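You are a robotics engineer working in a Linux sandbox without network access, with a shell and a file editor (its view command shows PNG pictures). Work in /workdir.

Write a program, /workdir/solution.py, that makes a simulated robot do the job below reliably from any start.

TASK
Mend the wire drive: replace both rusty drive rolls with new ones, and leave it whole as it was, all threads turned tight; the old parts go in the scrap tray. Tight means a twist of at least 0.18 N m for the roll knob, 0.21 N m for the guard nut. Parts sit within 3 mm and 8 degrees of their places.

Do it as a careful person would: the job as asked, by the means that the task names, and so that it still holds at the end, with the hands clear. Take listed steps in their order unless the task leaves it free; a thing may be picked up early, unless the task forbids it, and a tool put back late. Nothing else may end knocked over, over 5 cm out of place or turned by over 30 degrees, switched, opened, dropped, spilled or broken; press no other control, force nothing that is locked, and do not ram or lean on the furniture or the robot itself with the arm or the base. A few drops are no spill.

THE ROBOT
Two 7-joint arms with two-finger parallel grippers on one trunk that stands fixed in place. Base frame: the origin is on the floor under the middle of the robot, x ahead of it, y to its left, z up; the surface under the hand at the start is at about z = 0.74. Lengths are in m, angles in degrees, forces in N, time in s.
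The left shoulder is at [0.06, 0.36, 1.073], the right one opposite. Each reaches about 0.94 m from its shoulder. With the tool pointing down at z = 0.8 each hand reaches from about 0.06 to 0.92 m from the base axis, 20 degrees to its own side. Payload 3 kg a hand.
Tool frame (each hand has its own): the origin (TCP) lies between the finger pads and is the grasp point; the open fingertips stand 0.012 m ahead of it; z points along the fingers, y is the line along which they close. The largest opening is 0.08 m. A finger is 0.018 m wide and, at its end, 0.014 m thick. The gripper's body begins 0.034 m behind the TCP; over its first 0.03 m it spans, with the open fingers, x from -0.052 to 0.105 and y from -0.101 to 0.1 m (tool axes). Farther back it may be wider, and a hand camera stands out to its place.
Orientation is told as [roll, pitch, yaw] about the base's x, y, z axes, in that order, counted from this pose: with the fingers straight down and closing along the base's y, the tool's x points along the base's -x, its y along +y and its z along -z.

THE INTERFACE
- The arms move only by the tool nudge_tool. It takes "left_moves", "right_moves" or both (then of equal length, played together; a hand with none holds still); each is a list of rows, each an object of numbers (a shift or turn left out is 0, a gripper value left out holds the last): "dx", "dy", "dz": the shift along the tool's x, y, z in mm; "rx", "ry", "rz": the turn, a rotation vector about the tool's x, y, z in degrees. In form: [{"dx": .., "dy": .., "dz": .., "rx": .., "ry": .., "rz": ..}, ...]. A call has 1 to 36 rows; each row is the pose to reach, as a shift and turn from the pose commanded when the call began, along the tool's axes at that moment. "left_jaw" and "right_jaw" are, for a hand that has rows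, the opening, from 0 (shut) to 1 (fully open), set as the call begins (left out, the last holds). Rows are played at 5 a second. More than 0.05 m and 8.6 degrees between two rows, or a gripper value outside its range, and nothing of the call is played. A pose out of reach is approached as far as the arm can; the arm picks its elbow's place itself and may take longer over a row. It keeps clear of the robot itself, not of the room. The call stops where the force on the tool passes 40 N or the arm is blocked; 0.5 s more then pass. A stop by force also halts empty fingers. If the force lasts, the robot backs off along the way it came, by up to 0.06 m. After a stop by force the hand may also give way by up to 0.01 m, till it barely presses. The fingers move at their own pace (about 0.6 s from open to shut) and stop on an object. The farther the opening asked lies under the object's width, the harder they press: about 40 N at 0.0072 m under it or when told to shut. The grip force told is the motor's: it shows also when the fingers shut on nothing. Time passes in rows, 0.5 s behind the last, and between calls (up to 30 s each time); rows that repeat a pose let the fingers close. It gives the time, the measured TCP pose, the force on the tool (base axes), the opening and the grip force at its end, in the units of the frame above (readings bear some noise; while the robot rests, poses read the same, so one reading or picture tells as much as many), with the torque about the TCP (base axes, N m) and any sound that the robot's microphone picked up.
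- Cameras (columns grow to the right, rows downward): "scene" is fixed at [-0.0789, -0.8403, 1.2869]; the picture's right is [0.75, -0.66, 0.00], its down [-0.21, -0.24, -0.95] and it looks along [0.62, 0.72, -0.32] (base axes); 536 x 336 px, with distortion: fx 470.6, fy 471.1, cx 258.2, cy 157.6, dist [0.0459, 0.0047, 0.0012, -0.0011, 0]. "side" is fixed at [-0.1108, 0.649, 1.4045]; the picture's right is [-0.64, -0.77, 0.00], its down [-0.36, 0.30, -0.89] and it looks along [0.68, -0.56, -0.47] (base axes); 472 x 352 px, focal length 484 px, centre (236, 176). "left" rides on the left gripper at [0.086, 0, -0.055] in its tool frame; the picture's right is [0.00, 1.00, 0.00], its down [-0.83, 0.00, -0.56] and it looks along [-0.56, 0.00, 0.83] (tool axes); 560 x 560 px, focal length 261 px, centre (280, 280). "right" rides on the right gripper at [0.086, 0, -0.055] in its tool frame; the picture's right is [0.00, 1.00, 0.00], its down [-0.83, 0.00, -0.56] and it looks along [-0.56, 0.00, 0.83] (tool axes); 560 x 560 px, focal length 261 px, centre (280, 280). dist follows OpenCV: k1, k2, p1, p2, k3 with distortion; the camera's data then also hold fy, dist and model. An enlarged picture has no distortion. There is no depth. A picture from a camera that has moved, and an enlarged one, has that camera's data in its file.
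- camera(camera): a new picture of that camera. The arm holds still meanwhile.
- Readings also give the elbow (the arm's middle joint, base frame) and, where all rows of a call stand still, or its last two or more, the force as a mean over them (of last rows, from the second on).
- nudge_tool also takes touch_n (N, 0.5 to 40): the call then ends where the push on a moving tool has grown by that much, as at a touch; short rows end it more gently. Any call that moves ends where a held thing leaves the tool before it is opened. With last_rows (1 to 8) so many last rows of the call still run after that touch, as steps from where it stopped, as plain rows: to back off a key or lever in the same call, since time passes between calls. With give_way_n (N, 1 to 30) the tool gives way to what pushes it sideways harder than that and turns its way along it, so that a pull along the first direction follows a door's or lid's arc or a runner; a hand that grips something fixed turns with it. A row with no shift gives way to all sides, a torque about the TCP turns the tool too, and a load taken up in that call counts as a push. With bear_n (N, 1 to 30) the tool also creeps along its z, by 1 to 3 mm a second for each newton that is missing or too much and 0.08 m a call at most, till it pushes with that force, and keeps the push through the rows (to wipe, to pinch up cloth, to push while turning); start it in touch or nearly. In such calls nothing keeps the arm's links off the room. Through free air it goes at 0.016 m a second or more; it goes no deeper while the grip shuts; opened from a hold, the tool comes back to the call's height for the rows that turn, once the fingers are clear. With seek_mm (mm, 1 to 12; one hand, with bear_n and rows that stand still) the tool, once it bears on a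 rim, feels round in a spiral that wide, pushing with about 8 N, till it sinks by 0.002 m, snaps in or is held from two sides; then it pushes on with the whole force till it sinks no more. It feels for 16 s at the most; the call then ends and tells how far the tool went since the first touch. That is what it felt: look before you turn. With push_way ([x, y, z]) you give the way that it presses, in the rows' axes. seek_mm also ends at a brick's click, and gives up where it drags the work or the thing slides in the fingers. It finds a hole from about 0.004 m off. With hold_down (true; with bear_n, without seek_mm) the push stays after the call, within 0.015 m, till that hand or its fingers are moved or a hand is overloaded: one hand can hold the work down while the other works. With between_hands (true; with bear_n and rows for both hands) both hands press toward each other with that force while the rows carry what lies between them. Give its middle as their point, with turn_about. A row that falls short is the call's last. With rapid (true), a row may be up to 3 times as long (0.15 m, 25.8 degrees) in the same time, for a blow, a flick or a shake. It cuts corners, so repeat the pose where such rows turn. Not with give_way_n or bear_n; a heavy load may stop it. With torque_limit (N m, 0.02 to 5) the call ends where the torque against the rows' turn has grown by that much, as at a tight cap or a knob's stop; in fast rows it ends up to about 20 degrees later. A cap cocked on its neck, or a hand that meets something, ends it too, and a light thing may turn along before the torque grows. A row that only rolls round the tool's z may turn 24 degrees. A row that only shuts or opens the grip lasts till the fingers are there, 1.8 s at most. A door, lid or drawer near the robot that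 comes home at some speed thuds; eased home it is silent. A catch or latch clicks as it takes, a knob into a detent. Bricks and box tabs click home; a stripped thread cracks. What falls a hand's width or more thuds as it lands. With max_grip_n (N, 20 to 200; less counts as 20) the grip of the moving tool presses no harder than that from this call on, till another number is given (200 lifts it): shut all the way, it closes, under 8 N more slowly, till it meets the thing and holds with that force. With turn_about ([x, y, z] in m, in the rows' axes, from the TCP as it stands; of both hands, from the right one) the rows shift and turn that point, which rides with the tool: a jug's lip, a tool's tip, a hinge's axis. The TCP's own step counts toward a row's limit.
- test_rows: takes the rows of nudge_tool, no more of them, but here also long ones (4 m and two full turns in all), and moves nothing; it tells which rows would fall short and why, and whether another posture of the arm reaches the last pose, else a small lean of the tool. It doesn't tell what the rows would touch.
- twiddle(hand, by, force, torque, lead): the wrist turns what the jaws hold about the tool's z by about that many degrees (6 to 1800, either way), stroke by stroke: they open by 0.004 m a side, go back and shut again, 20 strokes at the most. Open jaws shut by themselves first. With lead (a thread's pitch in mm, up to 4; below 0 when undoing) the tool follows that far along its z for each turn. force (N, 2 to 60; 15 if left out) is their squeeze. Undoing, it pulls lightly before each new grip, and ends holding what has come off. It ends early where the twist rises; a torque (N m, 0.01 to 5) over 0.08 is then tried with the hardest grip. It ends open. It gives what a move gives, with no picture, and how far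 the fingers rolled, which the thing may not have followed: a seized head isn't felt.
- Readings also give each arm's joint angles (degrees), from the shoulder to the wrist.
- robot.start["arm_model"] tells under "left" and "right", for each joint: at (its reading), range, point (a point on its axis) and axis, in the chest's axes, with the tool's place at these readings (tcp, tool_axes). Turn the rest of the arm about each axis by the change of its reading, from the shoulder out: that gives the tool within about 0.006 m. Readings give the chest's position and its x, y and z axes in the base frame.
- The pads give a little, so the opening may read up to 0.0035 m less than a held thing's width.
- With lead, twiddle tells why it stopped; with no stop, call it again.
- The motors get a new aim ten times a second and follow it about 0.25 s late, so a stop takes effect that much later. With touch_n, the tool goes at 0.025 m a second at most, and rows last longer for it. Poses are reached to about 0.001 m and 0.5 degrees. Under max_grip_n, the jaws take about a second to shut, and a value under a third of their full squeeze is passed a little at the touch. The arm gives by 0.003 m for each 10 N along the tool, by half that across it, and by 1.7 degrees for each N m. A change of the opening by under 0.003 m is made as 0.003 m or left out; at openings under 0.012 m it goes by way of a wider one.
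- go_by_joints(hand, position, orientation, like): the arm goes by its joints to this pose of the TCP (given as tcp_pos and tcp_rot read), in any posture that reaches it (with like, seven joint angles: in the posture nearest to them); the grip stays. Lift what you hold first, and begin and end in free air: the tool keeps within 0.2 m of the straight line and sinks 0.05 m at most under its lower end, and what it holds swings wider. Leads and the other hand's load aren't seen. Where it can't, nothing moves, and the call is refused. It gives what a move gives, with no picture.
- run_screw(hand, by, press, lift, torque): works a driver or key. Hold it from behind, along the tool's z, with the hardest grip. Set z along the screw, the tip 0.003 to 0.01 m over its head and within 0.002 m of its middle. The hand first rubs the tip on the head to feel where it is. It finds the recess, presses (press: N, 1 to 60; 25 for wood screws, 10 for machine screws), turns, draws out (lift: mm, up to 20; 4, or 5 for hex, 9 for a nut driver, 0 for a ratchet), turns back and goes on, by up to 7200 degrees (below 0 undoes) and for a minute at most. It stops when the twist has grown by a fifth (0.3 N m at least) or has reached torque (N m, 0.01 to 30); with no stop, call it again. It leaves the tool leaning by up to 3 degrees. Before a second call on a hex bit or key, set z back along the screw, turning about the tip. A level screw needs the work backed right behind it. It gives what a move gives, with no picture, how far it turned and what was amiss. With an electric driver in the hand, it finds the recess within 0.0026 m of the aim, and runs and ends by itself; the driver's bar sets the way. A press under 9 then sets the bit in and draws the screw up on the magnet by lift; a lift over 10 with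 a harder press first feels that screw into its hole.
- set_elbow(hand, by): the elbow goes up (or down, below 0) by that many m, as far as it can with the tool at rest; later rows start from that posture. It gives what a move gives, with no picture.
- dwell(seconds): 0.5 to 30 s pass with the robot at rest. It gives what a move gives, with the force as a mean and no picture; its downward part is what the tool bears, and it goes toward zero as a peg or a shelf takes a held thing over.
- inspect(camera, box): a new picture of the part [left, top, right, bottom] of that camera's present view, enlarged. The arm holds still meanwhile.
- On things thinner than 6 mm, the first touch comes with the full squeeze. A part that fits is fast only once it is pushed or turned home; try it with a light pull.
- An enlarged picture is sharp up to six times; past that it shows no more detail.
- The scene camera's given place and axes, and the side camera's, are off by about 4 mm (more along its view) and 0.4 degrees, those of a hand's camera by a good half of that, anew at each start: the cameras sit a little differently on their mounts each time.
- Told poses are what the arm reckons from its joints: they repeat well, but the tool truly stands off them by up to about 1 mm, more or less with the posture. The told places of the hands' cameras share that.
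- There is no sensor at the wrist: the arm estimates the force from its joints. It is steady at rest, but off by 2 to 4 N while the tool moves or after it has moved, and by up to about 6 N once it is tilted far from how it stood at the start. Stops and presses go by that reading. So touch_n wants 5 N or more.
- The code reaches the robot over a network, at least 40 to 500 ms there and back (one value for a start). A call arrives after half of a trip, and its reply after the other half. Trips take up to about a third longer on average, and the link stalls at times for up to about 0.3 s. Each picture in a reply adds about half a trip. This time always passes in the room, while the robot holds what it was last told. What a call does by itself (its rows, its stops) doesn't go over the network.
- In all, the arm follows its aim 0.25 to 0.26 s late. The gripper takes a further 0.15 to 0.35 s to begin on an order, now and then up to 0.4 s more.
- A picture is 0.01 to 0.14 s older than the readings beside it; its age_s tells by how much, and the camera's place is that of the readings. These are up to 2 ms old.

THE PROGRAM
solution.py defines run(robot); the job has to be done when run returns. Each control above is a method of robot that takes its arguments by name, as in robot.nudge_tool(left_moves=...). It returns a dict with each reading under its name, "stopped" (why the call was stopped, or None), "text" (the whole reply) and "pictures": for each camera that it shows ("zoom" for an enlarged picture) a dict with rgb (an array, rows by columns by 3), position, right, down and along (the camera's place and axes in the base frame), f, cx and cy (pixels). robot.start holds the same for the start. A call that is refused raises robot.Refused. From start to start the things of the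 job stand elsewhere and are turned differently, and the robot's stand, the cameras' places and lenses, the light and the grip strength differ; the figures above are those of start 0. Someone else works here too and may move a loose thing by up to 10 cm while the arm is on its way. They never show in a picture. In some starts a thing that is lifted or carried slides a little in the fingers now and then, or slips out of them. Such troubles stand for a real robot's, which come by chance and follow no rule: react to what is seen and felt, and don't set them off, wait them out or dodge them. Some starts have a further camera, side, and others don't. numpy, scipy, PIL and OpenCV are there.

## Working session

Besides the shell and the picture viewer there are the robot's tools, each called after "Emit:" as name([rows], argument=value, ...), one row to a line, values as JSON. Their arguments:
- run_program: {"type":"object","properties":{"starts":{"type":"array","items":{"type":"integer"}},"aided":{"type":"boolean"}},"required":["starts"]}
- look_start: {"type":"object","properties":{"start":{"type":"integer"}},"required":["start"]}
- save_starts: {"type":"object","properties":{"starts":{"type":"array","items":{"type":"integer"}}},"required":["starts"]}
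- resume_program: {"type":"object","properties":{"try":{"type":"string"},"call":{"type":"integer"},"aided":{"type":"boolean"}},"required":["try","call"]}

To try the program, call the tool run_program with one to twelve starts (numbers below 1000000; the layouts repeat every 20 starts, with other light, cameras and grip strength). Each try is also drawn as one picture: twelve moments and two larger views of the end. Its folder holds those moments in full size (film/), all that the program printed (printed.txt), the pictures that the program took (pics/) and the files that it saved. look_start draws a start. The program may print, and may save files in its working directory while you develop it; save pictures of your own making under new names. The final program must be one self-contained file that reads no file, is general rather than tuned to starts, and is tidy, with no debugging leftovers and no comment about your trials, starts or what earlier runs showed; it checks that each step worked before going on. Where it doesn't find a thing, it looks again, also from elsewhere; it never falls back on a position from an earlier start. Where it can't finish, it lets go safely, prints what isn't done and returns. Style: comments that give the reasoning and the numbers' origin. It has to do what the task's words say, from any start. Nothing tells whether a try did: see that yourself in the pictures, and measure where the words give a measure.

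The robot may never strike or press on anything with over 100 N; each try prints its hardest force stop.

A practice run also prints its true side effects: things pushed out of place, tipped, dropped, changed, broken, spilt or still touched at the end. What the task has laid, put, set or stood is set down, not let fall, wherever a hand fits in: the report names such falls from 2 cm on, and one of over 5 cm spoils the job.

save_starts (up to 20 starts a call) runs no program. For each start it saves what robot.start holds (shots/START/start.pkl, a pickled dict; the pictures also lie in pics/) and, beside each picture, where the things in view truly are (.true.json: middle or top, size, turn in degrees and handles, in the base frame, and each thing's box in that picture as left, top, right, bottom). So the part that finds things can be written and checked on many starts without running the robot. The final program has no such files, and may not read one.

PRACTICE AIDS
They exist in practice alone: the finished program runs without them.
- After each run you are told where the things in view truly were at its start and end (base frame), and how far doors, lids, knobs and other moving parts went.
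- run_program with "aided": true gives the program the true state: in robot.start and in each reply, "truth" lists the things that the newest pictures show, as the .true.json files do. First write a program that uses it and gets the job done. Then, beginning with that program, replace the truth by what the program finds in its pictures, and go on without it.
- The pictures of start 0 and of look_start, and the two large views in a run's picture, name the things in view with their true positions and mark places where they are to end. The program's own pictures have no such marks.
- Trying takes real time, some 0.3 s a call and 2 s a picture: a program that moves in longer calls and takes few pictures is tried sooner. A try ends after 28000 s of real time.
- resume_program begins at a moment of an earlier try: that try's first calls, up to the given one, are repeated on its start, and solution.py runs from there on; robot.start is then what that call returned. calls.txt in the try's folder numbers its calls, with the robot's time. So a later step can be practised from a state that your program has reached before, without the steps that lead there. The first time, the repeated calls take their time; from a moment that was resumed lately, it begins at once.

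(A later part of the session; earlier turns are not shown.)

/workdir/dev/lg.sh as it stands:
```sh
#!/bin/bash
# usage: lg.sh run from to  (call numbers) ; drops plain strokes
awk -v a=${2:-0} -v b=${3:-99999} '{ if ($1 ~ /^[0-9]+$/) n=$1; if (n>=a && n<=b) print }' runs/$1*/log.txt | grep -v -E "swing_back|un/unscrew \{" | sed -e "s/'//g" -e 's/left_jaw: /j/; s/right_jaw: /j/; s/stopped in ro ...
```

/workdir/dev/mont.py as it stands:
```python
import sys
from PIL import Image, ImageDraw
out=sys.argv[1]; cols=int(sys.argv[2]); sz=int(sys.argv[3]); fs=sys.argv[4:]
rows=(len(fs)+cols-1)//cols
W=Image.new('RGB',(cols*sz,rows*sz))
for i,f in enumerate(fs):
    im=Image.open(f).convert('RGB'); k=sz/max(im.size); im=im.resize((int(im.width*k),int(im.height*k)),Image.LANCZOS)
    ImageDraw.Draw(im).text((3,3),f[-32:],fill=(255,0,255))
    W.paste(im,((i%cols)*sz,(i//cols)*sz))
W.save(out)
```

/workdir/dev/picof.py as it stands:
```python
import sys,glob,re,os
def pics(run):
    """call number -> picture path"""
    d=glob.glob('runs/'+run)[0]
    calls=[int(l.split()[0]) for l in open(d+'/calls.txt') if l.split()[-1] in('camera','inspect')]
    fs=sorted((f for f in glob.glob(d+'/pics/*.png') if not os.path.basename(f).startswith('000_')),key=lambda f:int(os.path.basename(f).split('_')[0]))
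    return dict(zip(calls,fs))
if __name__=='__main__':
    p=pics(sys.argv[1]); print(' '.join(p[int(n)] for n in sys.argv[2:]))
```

Emit:
run_program(starts=[1,2,3,6,7,12,16,18], aided=true)

```text
start 1: the program ran to its end; ended at 909 s after 477 calls; force stops 0; side effects: none; picture: runs/018_start1/film.png
truly, at the start (base frame, m): new drive roll middle [0.598, 0.189, 0.747], turned 21.0 degrees; new drive roll middle [0.773, 0.145, 0.747], turned -171.0 degrees; roll guard middle [0.666, -0.005, 0.812], turned -90.0 degrees; guard nut middle [0.666, -0.005, 0.844], turned -90.0 degrees; rusty drive roll middle [0.666, 0.034, 0.803], turned -90.0 degrees; rusty drive roll middle [0.666, -0.044, 0.803], turned -90.0 degrees; scrap tray top [0.646, -0.23, 0.744], turned -90.0 degrees; star knob middle [0.596, -0.363, 0.753], turned -90.0 degrees; scrap tray middle [0.646, -0.23, 0.755], turned -90.0 degrees; stop pin middle [0.588, -0.436, 0.775], turned -90.0 degrees; stop pin middle [0.65, -0.436, 0.775], turned -90.0 degrees; star knob middle [0.686, -0.363, 0.753], turned -90.0 degrees; stop pin middle [0.588, -0.494, 0.775], turned -90.0 degrees; stop pin middle [0.712, -0.436, 0.775], turned -90.0 degrees; stop pin middle [0.65, -0.494, 0.775], turned -90.0 degrees
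truly, at the end (base frame, m): new drive roll middle [0.666, 0.034, 0.803], turned 0.0 degrees; new drive roll middle [0.666, -0.044, 0.803], turned 94.0 degrees; roll guard middle [0.665, -0.005, 0.812], turned -90.0 degrees; guard nut middle [0.666, -0.005, 0.844], turned -65.0 degrees; rusty drive roll middle [0.62, -0.229, 0.751], turned -150.0 degrees; rusty drive roll middle [0.672, -0.229, 0.751], turned -30.0 degrees; scrap tray top [0.646, -0.23, 0.744], turned -90.0 degrees; stop pin middle [0.588, -0.436, 0.775], turned -90.0 degrees; stop pin middle [0.588, -0.494, 0.775], turned -90.0 degrees; stop pin middle [0.65, -0.436, 0.775], turned -90.0 degrees; stop pin middle [0.65, -0.494, 0.775], turned -90.0 degrees; star knob middle [0.596, -0.363, 0.753], turned -90.0 degrees; stop pin middle [0.712, -0.436, 0.775], turned -90.0 degrees; stop pin middle [0.712, -0.494, 0.775], turned -90.0 degrees; star knob middle [0.686, -0.363, 0.753], turned -90.0 degrees; long tube middle [0.681, -0.56, 0.752], turned -180.0 degrees
The roll knob on the left shaft is tight: 0.39 N m.
The roll knob on the right shaft is tight: 0.43 N m.
The guard nut on the post is tight: 0.58 N m.
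real 594

start 2: the program ran to its end; ended at 183 s after 96 calls; force stops 0; side effects: none; picture: runs/018_start2/film.png
truly, at the start (base frame, m): new drive roll middle [0.517, -0.011, 0.747], turned 3.0 degrees; new drive roll middle [0.677, 0.234, 0.747], turned 9.0 degrees; roll guard middle [0.666, -0.005, 0.812], turned -90.0 degrees; guard nut middle [0.666, -0.005, 0.844], turned -90.0 degrees; rusty drive roll middle [0.666, 0.034, 0.803], turned -90.0 degrees; rusty drive roll middle [0.666, -0.044, 0.803], turned -90.0 degrees; scrap tray top [0.646, -0.23, 0.744], turned -90.0 degrees; scrap tray middle [0.646, -0.23, 0.755], turned -90.0 degrees; star knob middle [0.596, -0.363, 0.753], turned -90.0 degrees; stop pin middle [0.588, -0.436, 0.775], turned -90.0 degrees; star knob middle [0.686, -0.363, 0.753], turned -90.0 degrees; stop pin middle [0.65, -0.436, 0.775], turned -90.0 degrees; stop pin middle [0.588, -0.494, 0.775], turned -90.0 degrees; stop pin middle [0.712, -0.436, 0.775], turned -90.0 degrees; stop pin middle [0.65, -0.494, 0.775], turned -90.0 degrees
truly, at the end (base frame, m): new drive roll middle [0.517, -0.011, 0.747], turned 3.0 degrees; new drive roll middle [0.677, 0.234, 0.747], turned 9.0 degrees; roll guard middle [0.707, -0.01, 0.83], turned -90.0 degrees; roll knob middle [0.666, 0.034, 0.818], turned -90.0 degrees; roll knob middle [0.666, -0.044, 0.818], turned -90.0 degrees; guard nut middle [0.55, 0.08, 0.75], turned 174.0 degrees; rusty drive roll middle [0.666, 0.034, 0.803], turned -90.0 degrees; rusty drive roll middle [0.666, -0.044, 0.803], turned -90.0 degrees; scrap tray top [0.646, -0.23, 0.744], turned -90.0 degrees; stop pin middle [0.588, -0.436, 0.775], turned -90.0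 degrees; stop pin middle [0.588, -0.494, 0.775], turned -90.0 degrees; stop pin middle [0.65, -0.436, 0.775], turned -90.0 degrees; stop pin middle [0.65, -0.494, 0.775], turned -90.0 degrees; star knob middle [0.596, -0.363, 0.753], turned -90.0 degrees; stop pin middle [0.712, -0.436, 0.775], turned -90.0 degrees; stop pin middle [0.712, -0.494, 0.775], turned -90.0 degrees
The guard slipped out of the right hand; looking for it.
Stopped: the guard is not to be found.
Not done: take off the guard; take off the left knob; scrap the left rusty roll; take off the right knob; scrap the right rusty roll; fit the right new roll; fit the left new roll; screw on the left knob; screw on the right knob; put back the guard; screw on the guard nut
real 130

start 3: the program ran to its end; ended at 368 s after 161 calls; force stops 4, the hardest at 44 N; side effects: none; picture: runs/018_start3/film.png
truly, at the start (base frame, m): new drive roll middle [0.47, 0.163, 0.747], turned -19.0 degrees; new drive roll middle [0.556, -0.002, 0.747], turned -168.0 degrees; roll guard middle [0.666, -0.005, 0.812], turned -90.0 degrees; guard nut middle [0.666, -0.005, 0.844], turned -90.0 degrees; rusty drive roll middle [0.666, 0.034, 0.803], turned -90.0 degrees; rusty drive roll middle [0.666, -0.044, 0.803], turned -90.0 degrees; scrap tray top [0.646, -0.23, 0.744], turned -90.0 degrees; scrap tray middle [0.646, -0.23, 0.755], turned -90.0 degrees; star knob middle [0.686, -0.363, 0.753], turned -90.0 degrees; star knob middle [0.596, -0.363, 0.753], turned -90.0 degrees; stop pin middle [0.65, -0.436, 0.775], turned -90.0 degrees; stop pin middle [0.712, -0.436, 0.775], turned -90.0 degrees; stop pin middle [0.588, -0.436, 0.775], turned -90.0 degrees; stop pin middle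 [0.774, -0.436, 0.775], turned -90.0 degrees; stop pin middle [0.65, -0.494, 0.775], turned -90.0 degrees; stop pin middle [0.712, -0.494, 0.775], turned -90.0 degrees
truly, at the end (base frame, m): new drive roll middle [0.47, 0.163, 0.747], turned -19.0 degrees; new drive roll middle [0.556, -0.002, 0.747], turned -168.0 degrees; roll guard middle [0.5, -0.15, 0.762], turned -90.0 degrees; roll knob middle [0.571, 0.159, 0.748], turned 45.0 degrees; roll knob middle [0.666, -0.044, 0.818], turned -90.0 degrees; guard nut middle [0.55, 0.079, 0.75], turned 146.0 degrees; rusty drive roll middle [0.666, 0.034, 0.803], turned -90.0 degrees; rusty drive roll middle [0.666, -0.044, 0.803], turned -90.0 degrees; scrap tray top [0.646, -0.23, 0.744], turned -90.0 degrees; stop pin middle [0.588, -0.436, 0.775], turned -90.0 degrees; stop pin middle [0.588, -0.494, 0.775], turned -90.0 degrees; stop pin middle [0.65, -0.436, 0.775], turned -90.0 degrees; stop pin middle [0.65, -0.494, 0.775], turned -90.0 degrees; star knob middle [0.596, -0.363, 0.753], turned -90.0 degrees; stop pin middle [0.712, -0.436, 0.775], turned -90.0 degrees; stop pin middle [0.712, -0.494, 0.775], turned -90.0 degrees
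The rusty roll slipped out of the right hand; looking for it.
Stopped: the right hand can't get to [0.671 0.035 0.824].
Not done: scrap the left rusty roll; take off the right knob; scrap the right rusty roll; fit the right new roll; fit the left new roll; screw on the left knob; screw on the right knob; put back the guard; screw on the guard nut
real 215

start 6: the program ran to its end; ended at 990 s after 461 calls; force stops 1, the hardest at 40 N; side effects: none; picture: runs/018_start6/film.png
truly, at the start (base frame, m): new drive roll middle [0.688, 0.3, 0.747], turned 90.0 degrees; new drive roll middle [0.598, 0.26, 0.747], turned -103.0 degrees; roll guard middle [0.666, 0.095, 0.812], turned -90.0 degrees; guard nut middle [0.666, 0.095, 0.844], turned -90.0 degrees; rusty drive roll middle [0.666, 0.134, 0.803], turned -90.0 degrees; rusty drive roll middle [0.666, 0.056, 0.803], turned -90.0 degrees; scrap tray top [0.646, -0.13, 0.744], turned -90.0 degrees; star knob middle [0.596, -0.263, 0.753], turned -90.0 degrees; stop pin middle [0.588, -0.336, 0.775], turned -90.0 degrees; scrap tray middle [0.646, -0.13, 0.755], turned -90.0 degrees; stop pin middle [0.65, -0.336, 0.775], turned -90.0 degrees; star knob middle [0.686, -0.263, 0.753], turned -90.0 degrees; stop pin middle [0.588, -0.394, 0.775], turned -90.0 degrees; stop pin middle [0.712, -0.336, 0.775], turned -90.0 degrees; stop pin middle [0.65, -0.394, 0.775], turned -90.0 degrees; stop pin middle [0.712, -0.394, 0.775], turned -90.0 degrees
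truly, at the end (base frame, m): new drive roll middle [0.666, 0.135, 0.803], turned 90.0 degrees; new drive roll middle [0.666, 0.056, 0.803], turned -89.0 degrees; roll guard middle [0.666, 0.094, 0.812], turned -89.0 degrees; guard nut middle [0.666, 0.095, 0.844], turned -30.0 degrees; rusty drive roll middle [0.629, -0.155, 0.751], turned -150.0 degrees; rusty drive roll middle [0.674, -0.125, 0.751], turned -41.0 degrees; scrap tray top [0.646, -0.13, 0.744], turned -90.0 degrees; stop pin middle [0.588, -0.394, 0.775], turned -90.0 degrees; stop pin middle [0.588, -0.336, 0.775], turned -90.0 degrees; stop pin middle [0.65, -0.394, 0.775], turned -90.0 degrees; stop pin middle [0.65, -0.336, 0.775], turned -90.0 degrees; star knob middle [0.596, -0.263, 0.753], turned -90.0 degrees; long tube middle [0.681, -0.46, 0.752], turned -180.0 degrees; stop pin middle [0.712, -0.394, 0.775], turned -90.0 degrees; stop pin middle [0.712, -0.336, 0.775], turned -90.0 degrees; star knob middle [0.686, -0.263, 0.753], turned -90.0 degrees
The roll knob on the left shaft is tight: 0.39 N m.
The roll knob on the right shaft is tight: 0.41 N m.
The guard nut on the post is tight: 0.54 N m.
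real 622

start 7: the program ran to its end; ended at 991 s after 514 calls; force stops 0; side effects: none; picture: runs/018_start7/film.png
truly, at the start (base frame, m): new drive roll middle [0.777, 0.15, 0.747], turned 8.0 degrees; new drive roll middle [0.692, 0.121, 0.747], turned -151.0 degrees; roll guard middle [0.766, -0.055, 0.812], turned -90.0 degrees; guard nut middle [0.766, -0.055, 0.844], turned -90.0 degrees; rusty drive roll middle [0.766, -0.016, 0.803], turned -90.0 degrees; rusty drive roll middle [0.766, -0.094, 0.803], turned -90.0 degrees; scrap tray top [0.746, -0.28, 0.744], turned -90.0 degrees; star knob middle [0.696, -0.413, 0.753], turned -90.0 degrees; stop pin middle [0.688, -0.486, 0.775], turned -90.0 degrees; scrap tray middle [0.746, -0.28, 0.755], turned -90.0 degrees; stop pin middle [0.75, -0.486, 0.775], turned -90.0 degrees; stop pin middle [0.688, -0.544, 0.775], turned -90.0 degrees
truly, at the end (base frame, m): new drive roll middle [0.766, -0.016, 0.803], turned 179.0 degrees; new drive roll middle [0.766, -0.094, 0.803], turned 179.0 degrees; roll guard middle [0.767, -0.054, 0.812], turned -90.0 degrees; guard nut middle [0.766, -0.055, 0.844], turned -60.0 degrees; rusty drive roll middle [0.721, -0.278, 0.751], turned -149.0 degrees; rusty drive roll middle [0.772, -0.278, 0.751], turned 151.0 degrees; scrap tray top [0.746, -0.28, 0.744], turned -90.0 degrees; stop pin middle [0.688, -0.486, 0.775], turned -90.0 degrees; stop pin middle [0.688, -0.544, 0.775], turned -90.0 degrees; star knob middle [0.696, -0.413, 0.753], turned -90.0 degrees; stop pin middle [0.75, -0.486, 0.775], turned -90.0 degrees; stop pin middle [0.75, -0.544, 0.775], turned -90.0 degrees
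The roll knob on the left shaft is tight: 0.44 N m.
The roll knob on the right shaft is tight: 0.42 N m.
The guard nut on the post is tight: 0.46 N m.
real 618

start 12: the program ran to its end; ended at 992 s after 492 calls; force stops 0; side effects: none; picture: runs/018_start12/film.png
truly, at the start (base frame, m): new drive roll middle [0.586, -0.019, 0.747], turned -77.0 degrees; new drive roll middle [0.565, 0.148, 0.747], turned -77.0 degrees; roll guard middle [0.766, -0.005, 0.812], turned -90.0 degrees; guard nut middle [0.766, -0.005, 0.844], turned -90.0 degrees; rusty drive roll middle [0.766, 0.034, 0.803], turned -90.0 degrees; rusty drive roll middle [0.766, -0.044, 0.803], turned -90.0 degrees; scrap tray top [0.746, -0.23, 0.744], turned -90.0 degrees; star knob middle [0.696, -0.363, 0.753], turned -90.0 degrees; stop pin middle [0.688, -0.436, 0.775], turned -90.0 degrees; scrap tray middle [0.746, -0.23, 0.755], turned -90.0 degrees; stop pin middle [0.688, -0.494, 0.775], turned -90.0 degrees; stop pin middle [0.75, -0.436, 0.775], turned -90.0 degrees; star knob middle [0.786, -0.363, 0.753], turned -90.0 degrees
truly, at the end (base frame, m): new drive roll middle [0.767, -0.044, 0.803], turned -90.0 degrees; new drive roll middle [0.766, 0.034, 0.803], turned -89.0 degrees; roll guard middle [0.464, -0.176, 0.762], turned -81.0 degrees; roll knob middle [0.766, 0.034, 0.818], turned 2.0 degrees; roll knob middle [0.766, -0.044, 0.818], turned -11.0 degrees; guard nut middle [0.661, -0.08, 0.75], turned -2.0 degrees; rusty drive roll middle [0.721, -0.23, 0.751], turned -151.0 degrees; rusty drive roll middle [0.772, -0.229, 0.751], turned -151.0 degrees; scrap tray top [0.746, -0.23, 0.744], turned -90.0 degrees; stop pin middle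 [0.688, -0.436, 0.775], turned -90.0 degrees; stop pin middle [0.688, -0.494, 0.775], turned -90.0 degrees; star knob middle [0.696, -0.363, 0.753], turned -90.0 degrees; stop pin middle [0.75, -0.436, 0.775], turned -90.0 degrees; stop pin middle [0.75, -0.494, 0.775], turned -90.0 degrees
The roll knob on the left shaft is tight: 0.41 N m.
The roll knob on the right shaft is tight: 0.32 N m.
The guard slipped out of the left hand; looking for it.
Stopped: the guard is not to be found.
Not done: put back the guard; screw on the guard nut
real 647

start 16: the program ran to its end; ended at 547 s after 288 calls; force stops 0; side effects: none; picture: runs/018_start16/film.png
truly, at the start (base frame, m): new drive roll middle [0.736, 0.132, 0.747], turned 66.0 degrees; new drive roll middle [0.638, 0.06, 0.747], turned 71.0 degrees; roll guard middle [0.766, -0.105, 0.812], turned -90.0 degrees; guard nut middle [0.766, -0.105, 0.844], turned -90.0 degrees; rusty drive roll middle [0.766, -0.066, 0.803], turned -90.0 degrees; rusty drive roll middle [0.766, -0.144, 0.803], turned -90.0 degrees; scrap tray top [0.746, -0.33, 0.744], turned -90.0 degrees; star knob middle [0.696, -0.463, 0.753], turned -90.0 degrees; stop pin middle [0.688, -0.536, 0.775], turned -90.0 degrees; scrap tray middle [0.746, -0.33, 0.755], turned -90.0 degrees; stop pin middle [0.688, -0.594, 0.775], turned -90.0 degrees; stop pin middle [0.75, -0.536, 0.775], turned -90.0 degrees; star knob middle [0.786, -0.463, 0.753], turned -90.0 degrees; stop pin middle [0.75, -0.594, 0.775], turned -90.0 degrees; stop pin middle [0.812, -0.536, 0.775], turned -90.0 degrees
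truly, at the end (base frame, m): new drive roll middle [0.806, 0.091, 0.747], turned 66.0 degrees; new drive roll middle [0.766, -0.143, 0.803], turned 179.0 degrees; roll guard middle [0.561, -0.1, 0.762], turned -90.0 degrees; roll knob middle [0.66, -0.02, 0.748], turned -134.0 degrees; roll knob middle [0.651, -0.18, 0.748], turned -118.0 degrees; guard nut middle [0.651, -0.101, 0.75], turned 177.0 degrees; rusty drive roll middle [0.723, -0.328, 0.751], turned -145.0 degrees; rusty drive roll middle [0.772, -0.327, 0.751], turned 155.0 degrees; scrap tray top [0.746, -0.33, 0.744], turned -90.0 degrees; stop pin middle [0.688, -0.536, 0.775], turned -90.0 degrees; star knob middle [0.696, -0.463, 0.753], turned -90.0 degrees; stop pin middle [0.688, -0.594, 0.775], turned -90.0 degrees; stop pin middle [0.75, -0.536, 0.775], turned -90.0 degrees; stop pin middle [0.75, -0.594, 0.775], turned -90.0 degrees
The new roll slipped out of the right hand; looking for it.
Stopped: the new roll is not to be found.
Not done: fit the left new roll; screw on the left knob; screw on the right knob; put back the guard; screw on the guard nut
real 352

start 18: the program ran to its end; ended at 930 s after 458 calls; force stops 0; side effects: none; picture: runs/018_start18/film.png
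truly, at the start (base frame, m): new drive roll middle [0.538, 0.087, 0.747], turned 64.0 degrees; new drive roll middle [0.666, 0.343, 0.747], turned 37.0 degrees; roll guard middle [0.666, 0.095, 0.812], turned -90.0 degrees; guard nut middle [0.666, 0.095, 0.844], turned -90.0 degrees; rusty drive roll middle [0.666, 0.134, 0.803], turned -90.0 degrees; rusty drive roll middle [0.666, 0.056, 0.803], turned -90.0 degrees; scrap tray top [0.646, -0.13, 0.744], turned -90.0 degrees; stop pin middle [0.65, -0.336, 0.775], turned -90.0 degrees; stop pin middle [0.588, -0.336, 0.775], turned -90.0 degrees; star knob middle [0.596, -0.263, 0.753], turned -90.0 degrees; star knob middle [0.686, -0.263, 0.753], turned -90.0 degrees; stop pin middle [0.712, -0.336, 0.775], turned -90.0 degrees; scrap tray middle [0.646, -0.13, 0.755], turned -90.0 degrees; stop pin middle [0.65, -0.394, 0.775], turned -90.0 degrees; stop pin middle [0.588, -0.394, 0.775], turned -90.0 degrees; stop pin middle [0.774, -0.336, 0.775], turned -90.0 degrees
truly, at the end (base frame, m): new drive roll middle [0.666, 0.056, 0.803], turned 0.0 degrees; new drive roll middle [0.666, 0.134, 0.803], turned -90.0 degrees; roll guard middle [0.666, 0.095, 0.812], turned -90.0 degrees; guard nut middle [0.666, 0.095, 0.844], turned -36.0 degrees; rusty drive roll middle [0.623, -0.133, 0.751], turned -150.0 degrees; rusty drive roll middle [0.673, -0.132, 0.751], turned -150.0 degrees; scrap tray top [0.646, -0.13, 0.744], turned -90.0 degrees; stop pin middle [0.588, -0.394, 0.775], turned -90.0 degrees; stop pin middle [0.588, -0.336, 0.775], turned -90.0 degrees; stop pin middle [0.65, -0.394, 0.775], turned -90.0 degrees; stop pin middle [0.65, -0.336, 0.775], turned -90.0 degrees; star knob middle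 [0.596, -0.263, 0.753], turned -90.0 degrees; long tube middle [0.681, -0.46, 0.752], turned -180.0 degrees; stop pin middle [0.712, -0.394, 0.775], turned -90.0 degrees; stop pin middle [0.712, -0.336, 0.775], turned -90.0 degrees; star knob middle [0.686, -0.263, 0.753], turned -90.0 degrees
The roll knob on the left shaft is tight: 0.38 N m.
The roll knob on the right shaft is tight: 0.43 N m.
The guard nut on the post is tight: 0.47 N m.
real 626
```

```bash
cd /workdir && for s in 2 3 12 16; do echo "== $s"; grep -B3 -A9 "slipped out" runs/018_start$s/log.txt | sed -e "s/'//g" -e 's/stopped in row/row/; s/the held thing left the tool; cp is now the measured one/LEFT/; s/left_jaw: /j/; s/right_jaw: /j/' | cut -c1-215 | head -16; done; grep -B2 -A2 "STOP.*40" runs/018_start6/log.txt | grep -B2 -A2 "STOP\[stopped in row [0-9]* (.* hand): the force" | cut -c1-260
```

```text
== 2
65 132s R lift_off/close_on/lower {touch_n: 10} p666.1,-5.2,826.0 r0.1,0.0,89.7 F1,1,-1 Tz0.04 o67.3/0  
66 134s R lift_off/close_on/shut {j0.0} p666.2,-5.0,826.0 r-0.2,-0.3,89.7 F1,1,-1 Tz0.09 o54.9/43  
67 135s R set_down/travel/move  p665.7,-6.0,899.8 r-0.2,-0.1,89.8 F0,1,-2 Tz-0.01 o0.0/0 STOP[row 3 (right hand): LEFT]  <roll_guard 714,-11,833 y-94 t170>
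## The guard slipped out of the right hand; looking for it.
68 137s R park/persist/move {j1.0} p665.6,-6.4,900.1 r-0.1,0.0,89.8 F2,1,-1 Tz0.02 o79.6/0   <roll_guard 707,-10,830 y-90 t153>
69 140s R search/travel/move {j1.0} p665.8,-5.8,989.9 r0.2,0.2,-0.3 F2,0,-3 Tz0.01 o79.6/0  
70 R park/persist/search/look camera <roll_knob 666,34,818 y-90 t0> <roll_knob 666,-44,818 y-90 t0>
71 142s R search/travel/move {j1.0} p565.5,94.0,989.7 r-0.1,-0.2,0.3 F2,0,-2 Tz0.10 o79.6/0  
72 R park/persist/search/look camera
73 144s R search/travel/move {j1.0} p564.9,-106.3,989.7 r-0.1,-0.1,-0.2 F1,0,-1 Tz0.14 o79.6/0  
74 R park/persist/search/look camera
75 146s R search/travel/move {j1.0} p500.5,-0.1,989.9 r-0.1,0.1,0.0 F1,-0,-2 Tz0.10 o79.6/0  
76 R park/persist/search/look camera
== 3
142 337s R lift_off/close_on/lower {touch_n: 10} p665.3,35.2,810.7 r0.2,-0.1,89.6 F-1,1,1 Tz0.00 o51.9/0  
143 339s R lift_off/close_on/shut {j0.0} p665.6,35.1,810.8 r0.0,-0.1,89.6 F0,1,2 Tz-0.02 o39.1/43  
144 341s R view_tray/travel/move  p666.2,35.4,900.2 r0.0,-0.1,89.5 F-1,-0,2 Tz0.00 o29.2/0 STOP[row 4 (right hand): LEFT] 
## The rusty roll slipped out of the right hand; looking for it.
145 342s R scrap_roll/persist/move {j1.0} p666.3,35.4,900.0 r0.0,-0.1,89.5 F0,0,2 Tz0.02 o80.0/0  
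146 346s R search/travel/move {j1.0} p665.8,35.1,990.3 r0.0,0.0,-0.1 F0,0,-0 Tz0.01 o80.0/0  
147 R scrap_roll/persist/search/look camera
148 348s R sight/travel/move {j0.7} p670.1,35.9,904.0 r0.0,0.0,0.0 F-1,-2,2 Tz0.07 o56.1/0  
149 R me/measure/sight/look inspect
## measure rusty roll True [670.6  34.9] dir 0.0
150 350s R sight/travel/move {j0.7} p671.1,35.1,904.2 r0.0,0.0,0.0 F-0,-2,2 Tz0.08 o56.1/0  
151 R me/measure/sight/look inspect
## measure rusty roll True [670.7  35.4] dir 0.0
== 12
448 916s L pick_up/close_on/shut {j0.0} p571.2,-159.6,775.9 r0.0,0.0,-89.4 F-0,1,2 Tz0.14 o54.9/40   <roll_guard 571,-160,762 y-90 t0>
449 918s L step/pick_up/move  p571.4,-159.8,813.3 r0.0,0.0,-89.4 F-1,0,-2 Tz-0.04 o54.9/40   <roll_guard 571,-160,800 y-90 t0>
450 919s L slide_on/travel/move  p571.2,-160.0,900.5 r0.2,-0.1,-89.9 F-2,0,-0 Tz-0.03 o43.4/0 STOP[row 4 (left hand): LEFT]  <roll_guard 463,-176,765 y-82 t175>
## The guard slipped out of the left hand; looking for it.
451 920s L fit_guard/persist/move {j1.0} p571.0,-159.7,900.0 r0.0,0.1,-89.9 F-1,1,0 Tz0.09 o80.1/0   <roll_guard 464,-176,762 y-81 t180>
452 924s L search/travel/move {j1.0} p571.5,-159.8,990.3 r-0.1,-0.2,0.2 F-1,3,-1 Tz-0.18 o80.1/0  
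453 L fit_guard/persist/search/look camera
454 928s L sight/travel/move {j1.0} p466.5,-173.3,899.9 r-0.1,0.2,-90.0 F-0,1,1 Tz-0.01 o80.1/0  
455 929s L sight/travel/move {j1.0} p465.6,-172.7,884.4 r-0.1,0.2,-89.9 F-2,0,1 Tz0.10 o80.1/0  
456 L me/measure/sight/look inspect
## measure guard False [ 466.2 -173.4] dir -89.8
457 930s L search/travel/move  p466.3,-173.2,900.3 r0.2,-0.1,-89.4 F0,0,0 Tz-0.01 o80.1/0  
458 934s L search/travel/move {j1.0} p471.7,-59.7,989.8 r0.0,0.3,-0.1 F-0,-2,0 Tz-0.17 o80.1/0  
== 16
221 452s R pick_up/close_on/shut {j0.0} p636.7,59.8,755.3 r-0.1,-0.1,-18.9 F1,-1,1 Tz0.04 o39.2/41  
222 453s R step/pick_up/move  p636.7,59.5,783.6 r-0.1,-0.1,-18.9 F1,-1,-3 Tz-0.03 o39.2/41   <new_roll 638,59,775 y71 t0>
223 454s R slide_on/travel/move  p636.5,59.9,900.3 r0.0,-0.3,-18.9 F1,-0,0 Tz-0.13 o0.0/22 STOP[row 4 (right hand): LEFT]  <new_roll 647,83,747 y71 t0>
## The new roll slipped out of the right hand; looking for it.
224 456s R fit_roll/persist/move {j1.0} p636.6,59.8,900.5 r-0.1,-0.1,-18.9 F0,-0,-0 Tz-0.09 o79.6/0  
225 457s R search/travel/move {j1.0} p636.5,60.1,990.0 r0.3,0.0,0.1 F1,0,-1 Tz0.02 o79.6/0  
226 R fit_roll/persist/search/look camera
227 459s R sight/travel/move {j0.7} p647.5,83.2,899.4 r-0.1,-0.1,-18.8 F0,1,-0 Tz0.04 o55.4/0  
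228 460s R sight/travel/move {j0.7} p647.1,82.8,854.3 r0.0,-0.1,-18.7 F0,0,-0 Tz0.06 o55.4/0  
229 R me/measure/sight/look inspect
## measure new roll True [646.3  83.1] dir -19.0
230 461s R sight/travel/move  p647.6,82.9,900.1 r0.0,-0.1,-18.7 F1,-0,-1 Tz-0.09 o55.4/0  
231 462s R sight/travel/move {j0.7} p646.4,83.3,899.7 r-0.1,-0.1,-19.2 F0,0,-1 Tz0.01 o55.4/0  
122 266s L set_down/travel/move  p549.8,179.4,899.3 r0.0,0.0,1.0 F1,1,0 Tz-0.08 o25.8/38   <roll_knob 551,179,891 y63 t0>
123 268s L set_down/travel/move  p550.4,180.1,803.9 r-0.1,-0.1,1.0 F0,-1,-0 Tz-0.03 o25.8/37   <roll_knob 551,180,796 y63 t0>
124 272s L set_aside/set_down/lower {'touch_n': 6} p550.0,179.3,756.1 r-0.1,-0.1,0.9 F-1,-0,1 Tz-0.03 o25.8/37 STOP[stopped in row 16 (left hand): the force on the tool passed its limit at 40 N (the readings are from after the stop); cp is now the measured one
125 273s L set_aside/set_down/open {'left_jaw': 0.45} p549.9,179.3,756.1 r-0.1,-0.1,0.9 F0,-0,1 Tz-0.13 o35.8/0  ['stops so far: 1, the hardest at 40 N'] <roll_knob 551,180,748 y63 t0>
126 275s L set_aside/set_down/move  p550.2,179.7,800.2 r-0.1,-0.1,0.9 F0,-0,0 Tz-0.07 o35.8/0  ['stops so far: 1, the hardest at 40 N']
```

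```bash
cd /workdir && python dev/mont.py v/m.png 3 430 $(python dev/picof.py 018_start2 70) $(python dev/picof.py 018_start3 147 149) $(python dev/picof.py 018_start12 453 456) $(python dev/picof.py 018_start16 229); W=170 dev/lg.sh 018_start16 231 260 | grep -v "travel/move"; W=200 dev/lg.sh 018_start3 152 161
```

```text
233 R me/measure/sight/look inspect
## measure new roll True [646.4  83.4] dir -18.9
234 465s R step/pick_up/move  p645.9,83.2,853.5 r0.2,0.4,-18.7 F1,0,1 Tz-0.02 o55.4/0  
236 467s R pick_up/close_on/move  p646.5,82.9,800.3 r-0.1,-0.1,-18.7 F2,-0,0 Tz0.03 o55.4/0  
237 471s R pick_up/close_on/lower {touch_n: 10} p646.0,83.5,754.9 r0.0,-0.1,-18.7 F1,-0,1 Tz0.12 o55.4/0  
238 473s R pick_up/close_on/shut {j0.0} p646.3,82.9,755.1 r0.2,0.3,-19.1 F0,0,-0 Tz0.13 o39.2/41   <new_roll 647,83,748 y71 t0>
239 474s R step/pick_up/move  p646.7,83.4,783.7 r0.1,0.3,-19.1 F0,0,-3 Tz-0.02 o39.2/41   <new_roll 647,83,776 y71 t0>
243 R slide_on/sits_straight/look_at_held/look inspect
## in_hand [0.3 0.9]
## turn 89.4 88.9
244 482s R fit_part/slide_on/move  p765.7,-142.8,837.3 r0.0,0.2,89.1 F0,-1,-2 Tz0.05 o39.2/40   <new_roll 766,-142,830 y179 t0>
245 483s R fit_part/slide_on/settle  p765.5,-144.3,837.7 r-0.1,-0.5,88.6 F1,0,-1 Tz-0.03 o39.2/41   <new_roll 766,-144,830 y178 t1>
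246 484s R fit_part/slide_on/settle  p766.2,-143.3,836.8 r0.0,0.3,89.2 F0,0,-1 Tz0.11 o39.2/42   <new_roll 767,-143,829 y179 t0>
247 484s R fit_part/slide_on/settle  p765.0,-144.0,836.7 r0.1,0.1,89.1 F1,0,-1 Tz0.04 o39.2/41   <new_roll 765,-143,829 y179 t0>
248 489s R fit_part/slide_on/lower {touch_n: 8} p765.9,-143.8,810.6 r0.1,0.1,89.1 F1,0,2 Tz0.07 o39.2/42 STOP[row 16: touch]  <new_roll 766,-143,803 y179 t0>
249 490s R step/fit_part/open {j0.6} p765.5,-143.8,810.6 r0.1,0.1,89.1 F1,-0,1 Tz0.09 o48.2/0  
250 491s R step/fit_part/move  p765.0,-143.5,840.4 r0.1,0.1,89.1 F1,-0,-2 Tz-0.05 o48.2/0  
## Done: fit the right new roll
251 493s R use/rest/move  p765.0,-143.9,950.0 r-0.1,-0.1,88.6 F1,-0,-1 Tz0.06 o48.2/0  
252 496s R use/rest/move  p449.4,-450.7,1069.0 r0.0,-0.2,0.1 F1,1,-0 Tz0.12 o48.2/0  
255 L cal/calibrate/sight/look inspect
260 L cal/calibrate/sight/look inspect
152 352s R scrap/pick_up/move  p671.0,35.2,904.2 r0.0,0.0,0.0 F-0,-2,2 Tz0.08 o56.1/0  
153 354s R close_on/travel/move {j0.7} p671.0,35.2,904.2 r0.0,0.0,0.0 F-0,-2,2 Tz0.09 o56.1/0  
154 355s R pick_up/close_on/move  p670.4,35.5,856.2 r-0.1,0.0,0.0 F-1,0,2 Tz0.11 o56.1/0 STOP[row 4: the force on the tool passed its limit at 40 N (the readings are from after the stop); cp is now th
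155 357s R pick_up/close_on/move  p671.8,36.3,855.4 r-1.0,-0.3,-0.4 F-2,-2,4 Tz0.07 o56.1/0 STOP[row 2: the force on the tool passed its limit at 43 N (the readings are from after the stop); cp is now
156 358s R pick_up/close_on/move  p672.2,37.0,855.3 r-1.4,-0.5,-0.4 F-2,1,5 Tz0.07 o55.9/0 STOP[row 2: the force on the tool passed its limit at 42 N (the readings are from after the stop); cp is now 
157 360s R pick_up/close_on/move  p672.6,37.4,855.4 r-1.3,-0.9,-0.6 F-2,-1,8 Tz0.02 o56.1/1 STOP[row 2: the force on the tool passed its limit at 44 N (the readings are from after the stop); cp is now
## Stopped: the right hand cant get to [0.671 0.035 0.824].
## Not done: scrap the left rusty roll; take off the right knob; scrap the right rusty roll; fit the right new roll; fit the left new roll; screw on the left knob; screw on the right knob; put back th
158 361s L stand_clear/rest/move  p449.5,449.9,1070.2 r0.1,0.0,0.0 F0,-2,-1 Tz0.20 o36.1/0  [stops so far: 4, the hardest at 44 N]
159 362s R stand_clear/rest/move  p673.9,37.0,949.1 r0.3,-0.1,-0.7 F0,-1,2 Tz0.08 o56.1/0  [stops so far: 4, the hardest at 44 N]
160 366s R stand_clear/rest/move  p453.0,-451.6,1068.8 r0.3,0.3,0.3 F1,-1,1 Tz0.07 o56.1/0  [stops so far: 4, the hardest at 44 N]
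161 368s R stand_clear/rest/move  p449.3,-449.8,1069.6 r0.0,-0.1,-0.1 F-1,0,2 Tz0.09 o56.1/0  [stops so far: 4, the hardest at 44 N]
```

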